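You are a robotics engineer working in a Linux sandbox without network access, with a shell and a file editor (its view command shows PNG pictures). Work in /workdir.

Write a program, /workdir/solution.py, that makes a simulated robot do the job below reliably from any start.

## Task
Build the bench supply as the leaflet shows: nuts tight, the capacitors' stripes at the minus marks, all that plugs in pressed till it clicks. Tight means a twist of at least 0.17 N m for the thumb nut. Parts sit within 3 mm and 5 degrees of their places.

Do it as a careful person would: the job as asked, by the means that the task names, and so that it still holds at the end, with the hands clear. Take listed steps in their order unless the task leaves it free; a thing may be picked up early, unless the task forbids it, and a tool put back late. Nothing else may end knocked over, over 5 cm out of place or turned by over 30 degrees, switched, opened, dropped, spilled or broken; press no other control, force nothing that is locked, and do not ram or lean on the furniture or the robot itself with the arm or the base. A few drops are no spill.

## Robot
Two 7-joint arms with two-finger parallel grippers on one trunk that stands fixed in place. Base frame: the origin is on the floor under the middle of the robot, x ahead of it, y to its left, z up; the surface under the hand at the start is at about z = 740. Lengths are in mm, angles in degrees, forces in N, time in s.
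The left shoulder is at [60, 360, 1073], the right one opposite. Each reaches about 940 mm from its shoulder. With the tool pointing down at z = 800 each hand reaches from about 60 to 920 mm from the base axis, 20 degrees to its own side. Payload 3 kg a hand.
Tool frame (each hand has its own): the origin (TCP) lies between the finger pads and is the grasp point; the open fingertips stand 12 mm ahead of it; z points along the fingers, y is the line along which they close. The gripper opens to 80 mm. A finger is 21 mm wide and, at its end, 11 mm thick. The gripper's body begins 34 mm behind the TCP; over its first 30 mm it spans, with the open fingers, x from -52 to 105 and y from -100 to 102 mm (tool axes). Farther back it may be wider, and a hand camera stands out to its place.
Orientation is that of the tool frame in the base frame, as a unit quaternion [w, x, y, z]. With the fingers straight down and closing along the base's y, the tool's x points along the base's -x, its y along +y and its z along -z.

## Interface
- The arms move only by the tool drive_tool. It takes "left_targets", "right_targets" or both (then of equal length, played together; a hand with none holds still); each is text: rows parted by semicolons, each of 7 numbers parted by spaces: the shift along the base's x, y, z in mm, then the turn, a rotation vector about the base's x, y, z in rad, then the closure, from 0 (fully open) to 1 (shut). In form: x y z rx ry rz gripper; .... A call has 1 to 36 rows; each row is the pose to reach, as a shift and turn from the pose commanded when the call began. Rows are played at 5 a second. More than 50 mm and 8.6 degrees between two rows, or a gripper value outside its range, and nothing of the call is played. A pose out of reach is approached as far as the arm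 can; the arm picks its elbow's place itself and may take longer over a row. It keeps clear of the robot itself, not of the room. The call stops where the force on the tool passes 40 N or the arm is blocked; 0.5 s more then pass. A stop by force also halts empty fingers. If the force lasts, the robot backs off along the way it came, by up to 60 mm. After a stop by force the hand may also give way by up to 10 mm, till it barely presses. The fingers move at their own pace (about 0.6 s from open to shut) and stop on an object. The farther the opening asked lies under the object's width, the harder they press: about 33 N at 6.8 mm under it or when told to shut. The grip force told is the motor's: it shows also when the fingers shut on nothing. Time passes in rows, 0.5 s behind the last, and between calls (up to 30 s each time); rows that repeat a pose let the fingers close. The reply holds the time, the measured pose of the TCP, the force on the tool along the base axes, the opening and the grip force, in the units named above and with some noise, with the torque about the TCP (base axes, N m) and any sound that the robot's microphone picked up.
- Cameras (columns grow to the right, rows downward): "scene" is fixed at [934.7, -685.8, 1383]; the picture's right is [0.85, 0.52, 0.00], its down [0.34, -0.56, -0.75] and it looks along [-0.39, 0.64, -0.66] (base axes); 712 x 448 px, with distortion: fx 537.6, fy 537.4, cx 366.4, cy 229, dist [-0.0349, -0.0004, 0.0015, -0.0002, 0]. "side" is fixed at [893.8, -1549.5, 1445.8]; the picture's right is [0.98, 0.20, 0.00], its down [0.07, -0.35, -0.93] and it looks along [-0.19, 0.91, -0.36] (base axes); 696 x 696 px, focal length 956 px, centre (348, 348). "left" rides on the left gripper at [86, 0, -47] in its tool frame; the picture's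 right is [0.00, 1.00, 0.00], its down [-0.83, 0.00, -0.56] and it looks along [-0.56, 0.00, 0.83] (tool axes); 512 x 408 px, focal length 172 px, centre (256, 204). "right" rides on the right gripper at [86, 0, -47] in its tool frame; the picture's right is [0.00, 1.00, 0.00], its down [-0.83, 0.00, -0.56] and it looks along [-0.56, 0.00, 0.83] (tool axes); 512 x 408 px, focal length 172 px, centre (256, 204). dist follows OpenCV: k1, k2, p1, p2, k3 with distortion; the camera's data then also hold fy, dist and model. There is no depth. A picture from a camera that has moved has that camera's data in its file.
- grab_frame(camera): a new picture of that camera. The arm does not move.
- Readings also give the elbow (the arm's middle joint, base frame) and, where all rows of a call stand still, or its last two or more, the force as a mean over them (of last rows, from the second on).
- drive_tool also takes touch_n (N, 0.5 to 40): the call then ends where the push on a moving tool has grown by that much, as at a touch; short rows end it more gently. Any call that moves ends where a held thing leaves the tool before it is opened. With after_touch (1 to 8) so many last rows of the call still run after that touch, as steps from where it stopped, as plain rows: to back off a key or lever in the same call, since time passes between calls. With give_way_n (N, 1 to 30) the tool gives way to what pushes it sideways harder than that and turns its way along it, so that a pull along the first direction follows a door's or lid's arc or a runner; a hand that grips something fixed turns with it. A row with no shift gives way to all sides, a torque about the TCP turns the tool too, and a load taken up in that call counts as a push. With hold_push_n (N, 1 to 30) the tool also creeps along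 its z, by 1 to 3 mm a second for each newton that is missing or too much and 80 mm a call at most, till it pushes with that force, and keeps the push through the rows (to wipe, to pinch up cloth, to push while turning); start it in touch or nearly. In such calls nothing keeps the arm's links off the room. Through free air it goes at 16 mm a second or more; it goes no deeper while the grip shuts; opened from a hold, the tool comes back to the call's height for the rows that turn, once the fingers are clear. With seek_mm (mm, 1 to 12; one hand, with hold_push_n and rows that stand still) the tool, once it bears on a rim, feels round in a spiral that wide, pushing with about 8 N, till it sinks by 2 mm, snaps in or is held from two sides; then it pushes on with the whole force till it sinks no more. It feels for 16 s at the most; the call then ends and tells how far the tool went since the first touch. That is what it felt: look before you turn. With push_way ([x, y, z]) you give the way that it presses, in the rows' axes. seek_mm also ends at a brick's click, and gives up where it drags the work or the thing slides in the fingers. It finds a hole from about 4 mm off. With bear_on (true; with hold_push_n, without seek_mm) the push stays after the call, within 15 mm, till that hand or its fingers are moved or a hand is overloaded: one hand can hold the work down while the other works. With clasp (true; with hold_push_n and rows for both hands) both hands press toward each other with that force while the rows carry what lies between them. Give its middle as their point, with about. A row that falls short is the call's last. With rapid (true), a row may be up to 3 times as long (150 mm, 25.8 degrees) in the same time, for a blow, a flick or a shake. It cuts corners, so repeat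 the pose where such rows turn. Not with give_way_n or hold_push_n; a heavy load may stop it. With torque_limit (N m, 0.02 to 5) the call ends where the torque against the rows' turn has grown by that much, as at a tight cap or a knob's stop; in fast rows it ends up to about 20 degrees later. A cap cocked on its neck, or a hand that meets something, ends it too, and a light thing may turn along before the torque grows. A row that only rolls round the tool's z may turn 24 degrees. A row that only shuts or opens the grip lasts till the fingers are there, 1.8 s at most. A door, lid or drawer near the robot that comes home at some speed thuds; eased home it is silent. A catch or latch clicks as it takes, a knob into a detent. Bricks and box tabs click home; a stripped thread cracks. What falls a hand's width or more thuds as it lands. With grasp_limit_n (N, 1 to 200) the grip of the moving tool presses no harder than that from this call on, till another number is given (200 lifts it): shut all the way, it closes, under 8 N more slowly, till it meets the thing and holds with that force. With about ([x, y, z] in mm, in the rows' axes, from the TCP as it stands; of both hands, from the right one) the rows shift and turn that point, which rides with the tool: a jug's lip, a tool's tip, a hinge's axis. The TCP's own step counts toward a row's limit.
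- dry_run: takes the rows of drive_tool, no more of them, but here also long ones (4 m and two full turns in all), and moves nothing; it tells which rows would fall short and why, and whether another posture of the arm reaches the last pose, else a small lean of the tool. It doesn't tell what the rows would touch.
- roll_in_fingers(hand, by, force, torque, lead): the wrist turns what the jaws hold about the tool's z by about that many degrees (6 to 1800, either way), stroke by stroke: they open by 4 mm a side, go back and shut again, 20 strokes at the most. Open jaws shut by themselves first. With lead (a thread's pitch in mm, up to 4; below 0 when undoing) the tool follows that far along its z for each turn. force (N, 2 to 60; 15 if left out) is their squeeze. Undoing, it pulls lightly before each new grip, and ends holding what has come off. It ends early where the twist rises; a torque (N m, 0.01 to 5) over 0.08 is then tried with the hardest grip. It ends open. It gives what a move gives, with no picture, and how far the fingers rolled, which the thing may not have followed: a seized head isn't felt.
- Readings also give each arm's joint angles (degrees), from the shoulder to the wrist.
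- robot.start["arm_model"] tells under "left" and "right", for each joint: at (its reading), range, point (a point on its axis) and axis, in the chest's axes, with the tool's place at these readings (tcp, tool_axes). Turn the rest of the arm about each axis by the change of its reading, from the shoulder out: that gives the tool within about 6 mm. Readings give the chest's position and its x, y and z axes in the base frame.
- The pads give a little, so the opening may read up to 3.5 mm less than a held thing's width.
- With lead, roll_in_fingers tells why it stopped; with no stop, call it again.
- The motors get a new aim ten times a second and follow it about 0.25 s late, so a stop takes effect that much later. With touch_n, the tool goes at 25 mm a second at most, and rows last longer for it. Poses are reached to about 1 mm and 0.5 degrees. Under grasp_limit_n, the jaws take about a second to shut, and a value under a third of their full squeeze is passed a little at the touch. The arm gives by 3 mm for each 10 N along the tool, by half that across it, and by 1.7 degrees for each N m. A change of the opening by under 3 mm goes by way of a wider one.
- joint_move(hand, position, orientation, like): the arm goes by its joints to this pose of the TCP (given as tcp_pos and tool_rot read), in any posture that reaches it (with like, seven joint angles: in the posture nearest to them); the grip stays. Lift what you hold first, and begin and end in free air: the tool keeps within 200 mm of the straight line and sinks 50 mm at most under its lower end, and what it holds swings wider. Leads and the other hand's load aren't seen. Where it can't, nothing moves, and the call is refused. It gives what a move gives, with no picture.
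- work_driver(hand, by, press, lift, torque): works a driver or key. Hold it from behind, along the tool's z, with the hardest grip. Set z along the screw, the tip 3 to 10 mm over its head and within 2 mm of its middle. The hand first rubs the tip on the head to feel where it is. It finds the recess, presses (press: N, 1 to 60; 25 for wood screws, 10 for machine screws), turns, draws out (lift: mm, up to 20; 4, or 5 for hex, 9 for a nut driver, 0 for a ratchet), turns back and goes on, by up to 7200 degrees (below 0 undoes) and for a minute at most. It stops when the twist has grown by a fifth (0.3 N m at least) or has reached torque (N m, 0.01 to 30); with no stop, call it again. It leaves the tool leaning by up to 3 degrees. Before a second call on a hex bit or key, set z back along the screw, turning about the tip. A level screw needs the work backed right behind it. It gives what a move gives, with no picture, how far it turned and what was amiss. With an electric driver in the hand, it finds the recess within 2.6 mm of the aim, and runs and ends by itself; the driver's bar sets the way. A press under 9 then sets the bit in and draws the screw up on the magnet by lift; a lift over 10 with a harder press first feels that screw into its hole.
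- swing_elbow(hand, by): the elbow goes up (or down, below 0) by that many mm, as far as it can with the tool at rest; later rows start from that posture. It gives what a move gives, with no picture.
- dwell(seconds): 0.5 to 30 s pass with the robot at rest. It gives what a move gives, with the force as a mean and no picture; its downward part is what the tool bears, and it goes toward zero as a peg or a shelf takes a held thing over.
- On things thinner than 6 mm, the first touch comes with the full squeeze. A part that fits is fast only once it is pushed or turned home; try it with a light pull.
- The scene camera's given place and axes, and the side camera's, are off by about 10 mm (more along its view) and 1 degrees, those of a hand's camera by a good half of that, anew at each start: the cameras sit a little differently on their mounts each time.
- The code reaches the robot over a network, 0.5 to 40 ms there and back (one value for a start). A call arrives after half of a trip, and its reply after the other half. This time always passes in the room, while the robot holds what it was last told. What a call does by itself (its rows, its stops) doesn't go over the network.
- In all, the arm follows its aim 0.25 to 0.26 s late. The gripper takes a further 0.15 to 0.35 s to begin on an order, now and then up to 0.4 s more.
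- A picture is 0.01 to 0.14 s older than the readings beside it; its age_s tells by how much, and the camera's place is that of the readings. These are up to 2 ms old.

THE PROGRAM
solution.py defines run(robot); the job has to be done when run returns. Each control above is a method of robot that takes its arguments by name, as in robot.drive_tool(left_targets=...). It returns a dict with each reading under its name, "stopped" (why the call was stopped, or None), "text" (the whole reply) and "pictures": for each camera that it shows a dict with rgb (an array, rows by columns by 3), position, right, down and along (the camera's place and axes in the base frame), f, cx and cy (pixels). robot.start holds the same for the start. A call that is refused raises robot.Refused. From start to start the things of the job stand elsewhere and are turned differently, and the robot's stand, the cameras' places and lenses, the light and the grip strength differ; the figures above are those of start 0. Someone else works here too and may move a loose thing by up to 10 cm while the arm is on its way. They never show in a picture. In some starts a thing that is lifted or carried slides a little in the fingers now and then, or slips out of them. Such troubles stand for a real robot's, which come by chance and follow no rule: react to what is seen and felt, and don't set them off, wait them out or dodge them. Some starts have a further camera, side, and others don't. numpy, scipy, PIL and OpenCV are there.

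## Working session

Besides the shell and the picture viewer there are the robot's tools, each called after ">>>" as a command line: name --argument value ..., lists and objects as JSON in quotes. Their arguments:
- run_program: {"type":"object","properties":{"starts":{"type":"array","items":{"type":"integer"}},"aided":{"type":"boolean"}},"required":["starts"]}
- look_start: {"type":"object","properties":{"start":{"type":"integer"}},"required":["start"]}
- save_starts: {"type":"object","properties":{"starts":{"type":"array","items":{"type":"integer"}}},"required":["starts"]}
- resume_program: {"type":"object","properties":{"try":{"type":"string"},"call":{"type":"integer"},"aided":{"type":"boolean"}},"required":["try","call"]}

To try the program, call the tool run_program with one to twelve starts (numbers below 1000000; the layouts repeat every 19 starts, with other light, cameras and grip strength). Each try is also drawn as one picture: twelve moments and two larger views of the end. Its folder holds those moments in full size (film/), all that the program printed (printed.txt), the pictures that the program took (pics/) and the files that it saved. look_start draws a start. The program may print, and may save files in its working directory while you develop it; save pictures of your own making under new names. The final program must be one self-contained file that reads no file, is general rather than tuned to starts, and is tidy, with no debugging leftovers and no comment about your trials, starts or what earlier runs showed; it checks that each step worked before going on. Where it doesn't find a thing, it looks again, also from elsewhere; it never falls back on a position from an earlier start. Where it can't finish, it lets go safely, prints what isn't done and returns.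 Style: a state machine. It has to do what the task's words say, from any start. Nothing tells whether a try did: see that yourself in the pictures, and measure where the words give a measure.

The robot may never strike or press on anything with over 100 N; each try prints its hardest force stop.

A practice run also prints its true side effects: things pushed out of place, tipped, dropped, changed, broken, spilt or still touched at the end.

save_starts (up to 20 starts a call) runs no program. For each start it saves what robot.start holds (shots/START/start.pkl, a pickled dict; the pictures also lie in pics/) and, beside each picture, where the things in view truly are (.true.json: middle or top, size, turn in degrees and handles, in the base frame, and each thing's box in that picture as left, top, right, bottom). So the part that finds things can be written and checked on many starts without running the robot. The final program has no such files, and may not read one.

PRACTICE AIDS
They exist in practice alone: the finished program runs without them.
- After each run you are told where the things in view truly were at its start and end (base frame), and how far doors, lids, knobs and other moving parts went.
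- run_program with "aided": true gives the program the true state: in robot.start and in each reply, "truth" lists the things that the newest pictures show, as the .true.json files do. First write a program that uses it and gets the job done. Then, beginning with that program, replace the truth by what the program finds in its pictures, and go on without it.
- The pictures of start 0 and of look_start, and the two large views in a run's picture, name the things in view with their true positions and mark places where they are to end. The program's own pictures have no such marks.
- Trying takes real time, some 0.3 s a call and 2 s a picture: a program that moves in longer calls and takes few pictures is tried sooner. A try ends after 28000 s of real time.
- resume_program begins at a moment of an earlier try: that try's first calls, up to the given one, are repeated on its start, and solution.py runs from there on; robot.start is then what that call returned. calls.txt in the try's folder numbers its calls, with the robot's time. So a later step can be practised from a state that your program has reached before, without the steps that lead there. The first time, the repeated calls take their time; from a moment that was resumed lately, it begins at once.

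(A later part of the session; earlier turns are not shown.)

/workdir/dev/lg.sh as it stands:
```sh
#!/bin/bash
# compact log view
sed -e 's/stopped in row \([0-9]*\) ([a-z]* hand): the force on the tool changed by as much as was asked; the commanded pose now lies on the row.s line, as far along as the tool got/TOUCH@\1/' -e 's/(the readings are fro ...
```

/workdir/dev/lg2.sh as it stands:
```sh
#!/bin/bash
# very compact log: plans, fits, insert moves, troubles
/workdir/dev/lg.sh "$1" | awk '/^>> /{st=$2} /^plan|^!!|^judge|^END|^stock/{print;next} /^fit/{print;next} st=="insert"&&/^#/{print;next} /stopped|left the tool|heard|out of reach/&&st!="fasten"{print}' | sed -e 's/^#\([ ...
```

>>> run_program --starts '[0,2,7,10]'

```text
start 0: the program ran to its end; ended at 1513 s after 705 calls; force stops 1, the hardest at 52 N; side effects: none; picture: runs/024_start0/film.png
truly, at the start (base frame, mm): supply chassis middle [610.0, -46.0, 774.0], turned -40.0 degrees; ring transformer middle [381.0, 87.0, 755.0], turned -45.0 degrees; clamp disc middle [424.0, 28.0, 746.0], turned -45.0 degrees; board spacer middle [454.0, 171.0, 747.0], turned -76.0 degrees; board spacer middle [534.0, 127.0, 747.0], turned -34.0 degrees; regulator board middle [576.0, 187.0, 757.0], turned -45.0 degrees; cooling fan middle [872.0, -286.0, 760.0], turned -34.0 degrees; thumb nut middle [405.0, 182.0, 748.0], turned -55.0 degrees; thumb nut middle [431.0, 132.0, 748.0], turned -25.0 degrees; thumb nut middle [492.0, 86.0, 748.0], turned -31.0 degrees; smoothing capacitor middle [732.0, -286.0, 765.0], turned -45.0 degrees; smoothing capacitor middle [770.0, -325.0, 765.0], turned -45.0 degrees; square rectifier middle [694.0, -248.0, 755.0], turned -45.0 degrees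; cube relay middle [750.0, -192.0, 780.0], turned -45.0 degrees; fuse carrier middle [786.0, -228.0, 765.0], turned -45.0 degrees; heat sink middle [824.0, -265.0, 791.0], turned -45.0 degrees
truly, at the end (base frame, mm): supply chassis middle [609.0, -46.0, 774.0], turned -40.0 degrees; ring transformer middle [564.0, 47.0, 765.0], turned -45.0 degrees; clamp disc middle [564.0, 49.0, 786.0], turned -44.0 degrees; board spacer middle [491.0, -5.0, 756.0], turned -77.0 degrees; board spacer middle [614.0, -107.0, 756.0], turned -39.0 degrees; regulator board middle [553.0, -56.0, 768.0], turned -40.0 degrees; cooling fan middle [671.0, -38.0, 769.0], turned -40.0 degrees; thumb nut middle [564.0, 48.0, 800.0], turned -77.0 degrees; thumb nut middle [615.0, -107.0, 773.0], turned -43.0 degrees; thumb nut middle [491.0, -5.0, 773.0], turned -10.0 degrees; smoothing capacitor middle [542.0, -46.0, 788.0], turned -40.0 degrees; smoothing capacitor middle [562.0, -67.0, 790.0], turned -40.0 degrees; square rectifier middle [518.0, -27.0, 777.0], turned -39.0 degrees; cube relay middle [636.0, -56.0, 762.0], turned 22.0 degrees; fuse carrier middle [605.0, 15.0, 776.0], turned -19.0 degrees; heat sink middle [635.0, -10.0, 778.0], turned -40.0 degrees
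pick: something is in the way to the spacer
insert: the red knob did not go in
insert: the red knob did not go in
carry: the arm was stopped on its way
pick: something is in the way to the red knob
choose: there is no way to take the red knob
pick: something is in the way to the red knob
pick: something is in the way to the red knob
pick: something is in the way to the red knob
insert: the red knob did not go in
insert: the red knob did not go in
not done: step 10, the red knob that is pressed in till it clicks
not done: step 10, the blue knob that is pressed in till it clicks

start 2: the program ran to its end; ended at 955 s after 509 calls; force stops 0; side effects: none; picture: runs/024_start2/film.png
truly, at the start (base frame, mm): supply chassis middle [589.0, -92.0, 774.0], turned -43.0 degrees; ring transformer middle [366.0, 71.0, 755.0], turned -51.0 degrees; clamp disc middle [421.0, 15.0, 746.0], turned -34.0 degrees; board spacer middle [452.0, 90.0, 747.0], turned -33.0 degrees; board spacer middle [424.0, 117.0, 747.0], turned -49.0 degrees; regulator board middle [576.0, 187.0, 757.0], turned -45.0 degrees; cooling fan middle [885.0, -283.0, 760.0], turned -53.0 degrees; thumb nut middle [410.0, 156.0, 748.0], turned -58.0 degrees; thumb nut middle [461.0, 138.0, 748.0], turned -58.0 degrees; thumb nut middle [563.0, 102.0, 748.0], turned -51.0 degrees; smoothing capacitor middle [732.0, -286.0, 765.0], turned -45.0 degrees; smoothing capacitor middle [770.0, -325.0, 765.0], turned -45.0 degrees; square rectifier middle [694.0, -248.0, 755.0], turned -45.0 degrees; cube relay middle [750.0, -192.0, 780.0], turned -45.0 degrees; fuse carrier middle [786.0, -228.0, 765.0], turned -45.0 degrees; heat sink middle [824.0, -265.0, 791.0], turned -45.0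 degrees
truly, at the end (base frame, mm): supply chassis middle [591.0, -93.0, 774.0], turned -44.0 degrees; ring transformer middle [553.0, 5.0, 765.0], turned -48.0 degrees; clamp disc middle [552.0, 4.0, 786.0], turned -35.0 degrees; board spacer middle [478.0, -43.0, 756.0], turned -53.0 degrees; board spacer middle [592.0, -154.0, 756.0], turned -49.0 degrees; regulator board middle [535.0, -99.0, 768.0], turned -44.0 degrees; cooling fan middle [654.0, -90.0, 769.0], turned -43.0 degrees; thumb nut middle [553.0, 5.0, 800.0], turned -75.0 degrees; thumb nut middle [593.0, -153.0, 773.0], turned -75.0 degrees; thumb nut middle [477.0, -43.0, 773.0], turned -47.0 degrees; smoothing capacitor middle [524.0, -88.0, 788.0], turned -44.0 degrees; smoothing capacitor middle [545.0, -108.0, 788.0], turned -44.0 degrees; square rectifier middle [503.0, -67.0, 777.0], turned -44.0 degrees; cube relay middle [566.0, -129.0, 781.0], turned -44.0 degrees; fuse carrier middle [592.0, -31.0, 776.0], turned -44.0 degrees; heat sink middle [620.0, -58.0, 776.0], turned -43.0 degrees
carry: the part has slipped out of the fingers
insert: the capacitor did not go in

start 7: the program ran to its end; ended at 3514 s after 1156 calls; force stops 7, the hardest at 50 N; side effects: psu panel on the floor; psu meter on the floor; psu volt on the floor; picture: runs/024_start7/film.png
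truly, at the start (base frame, mm): supply chassis middle [580.0, -76.0, 774.0], turned -48.0 degrees; ring transformer middle [352.0, 93.0, 755.0], turned -53.0 degrees; clamp disc middle [436.0, 49.0, 746.0], turned -39.0 degrees; board spacer middle [457.0, 230.0, 747.0], turned -37.0 degrees; board spacer middle [474.0, 164.0, 747.0], turned -15.0 degrees; regulator board middle [576.0, 187.0, 757.0], turned -45.0 degrees; cooling fan middle [909.0, -125.0, 760.0], turned -30.0 degrees; thumb nut middle [411.0, 142.0, 748.0], turned -45.0 degrees; thumb nut middle [555.0, 119.0, 748.0], turned -35.0 degrees; thumb nut middle [480.0, 103.0, 748.0], turned -62.0 degrees; smoothing capacitor middle [732.0, -286.0, 765.0], turned -45.0 degrees; smoothing capacitor middle [770.0, -325.0, 765.0], turned -45.0 degrees; square rectifier middle [694.0, -248.0, 755.0], turned -45.0 degrees; cube relay middle [750.0, -192.0, 780.0], turned -45.0 degrees; fuse carrier middle [786.0, -228.0, 765.0], turned -45.0 degrees; heat sink middle [824.0, -265.0, 791.0], turned -45.0 degrees
truly, at the end (base frame, mm): supply chassis middle [551.0, -41.0, 774.0], turned -63.0 degrees; ring transformer middle [547.0, 63.0, 765.0], turned -68.0 degrees; clamp disc middle [547.0, 63.0, 786.0], turned -57.0 degrees; board spacer middle [531.0, -99.0, 756.0], turned -53.0 degrees; board spacer middle [461.0, 44.0, 756.0], turned -53.0 degrees; regulator board middle [496.0, -26.0, 768.0], turned -63.0 degrees; cooling fan middle [611.0, -61.0, 770.0], turned 117.0 degrees; thumb nut middle [548.0, 64.0, 800.0], turned -53.0 degrees; thumb nut middle [460.0, 44.0, 773.0], turned -49.0 degrees; thumb nut middle [532.0, -99.0, 773.0], turned -142.0 degrees; smoothing capacitor middle [542.0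, -10.0, 770.0], turned -75.0 degrees; smoothing capacitor middle [556.0, -27.0, 770.0], turned -119.0 degrees; square rectifier middle [476.0, 14.0, 778.0], turned -64.0 degrees; cube relay middle [453.0, -84.0, 754.0], turned -22.0 degrees; fuse carrier middle [573.0, 17.0, 776.0], turned -63.0 degrees; heat sink middle [602.0, -36.0, 778.0], turned -72.0 degrees
pick: the arm was stopped on its way
pick: the thumb nut is no longer where it was
choose: there is no way to take the fan
insert: the red knob did not go in
insert: the red knob did not go in
carry: the arm was stopped on its way
carry: the arm was stopped on its way
choose: there is no way to take the red knob
pick: something is in the way to the red knob
choose: there is no way to take the red knob
the red knob is not to be found
not done: step 10, the red knob that is pressed in till it clicks
not done: step 10, the blue knob that is pressed in till it clicks

start 10: the program ran to its end; ended at 909 s after 495 calls; force stops 0; side effects: none; picture: runs/024_start10/film.png
truly, at the start (base frame, mm): supply chassis middle [604.0, -76.0, 774.0], turned -37.0 degrees; ring transformer middle [376.0, 89.0, 755.0], turned -27.0 degrees; clamp disc middle [445.0, 49.0, 746.0], turned -46.0 degrees; board spacer middle [463.0, 178.0, 747.0], turned -23.0 degrees; board spacer middle [511.0, 175.0, 747.0], turned -72.0 degrees; regulator board middle [576.0, 187.0, 757.0], turned -45.0 degrees; cooling fan middle [825.0, -111.0, 760.0], turned -37.0 degrees; thumb nut middle [407.0, 1.0, 748.0], turned -32.0 degrees; thumb nut middle [441.0, 143.0, 748.0], turned -48.0 degrees; thumb nut middle [496.0, 100.0, 748.0], turned -21.0 degrees; smoothing capacitor middle [732.0, -286.0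, 765.0], turned -45.0 degrees; smoothing capacitor middle [770.0, -325.0, 765.0], turned -45.0 degrees; square rectifier middle [694.0, -248.0, 755.0], turned -45.0 degrees; cube relay middle [750.0, -192.0, 780.0], turned -45.0 degrees; fuse carrier middle [786.0, -228.0, 765.0], turned -45.0 degrees; heat sink middle [824.0, -265.0, 791.0], turned -45.0 degrees
truly, at the end (base frame, mm): supply chassis middle [605.0, -74.0, 774.0], turned -39.0 degrees; ring transformer middle [559.0, 19.0, 765.0], turned -27.0 degrees; clamp disc middle [558.0, 19.0, 786.0], turned -38.0 degrees; board spacer middle [612.0, -135.0, 756.0], turned -24.0 degrees; board spacer middle [486.0, -35.0, 756.0], turned -73.0 degrees; regulator board middle [549.0, -84.0, 768.0], turned -39.0 degrees; cooling fan middle [667.0, -66.0, 769.0], turned -40.0 degrees; thumb nut middle [487.0, -34.0, 773.0], turned -52.0 degrees; thumb nut middle [559.0, 19.0, 800.0], turned -69.0 degrees; thumb nut middle [612.0, -135.0, 773.0], turned -51.0 degrees; smoothing capacitor middle [537.0, -74.0, 788.0], turned -39.0 degrees; smoothing capacitor middle [560.0, -93.0, 787.0], turned -39.0 degrees; square rectifier middle [514.0, -56.0, 777.0], turned -39.0 degrees; cube relay middle [583.0, -112.0, 781.0], turned -39.0 degrees; fuse carrier middle [601.0, -13.0, 776.0], turned -19.0 degrees; heat sink middle [631.0, -37.0, 776.0], turned -38.0 degrees
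```

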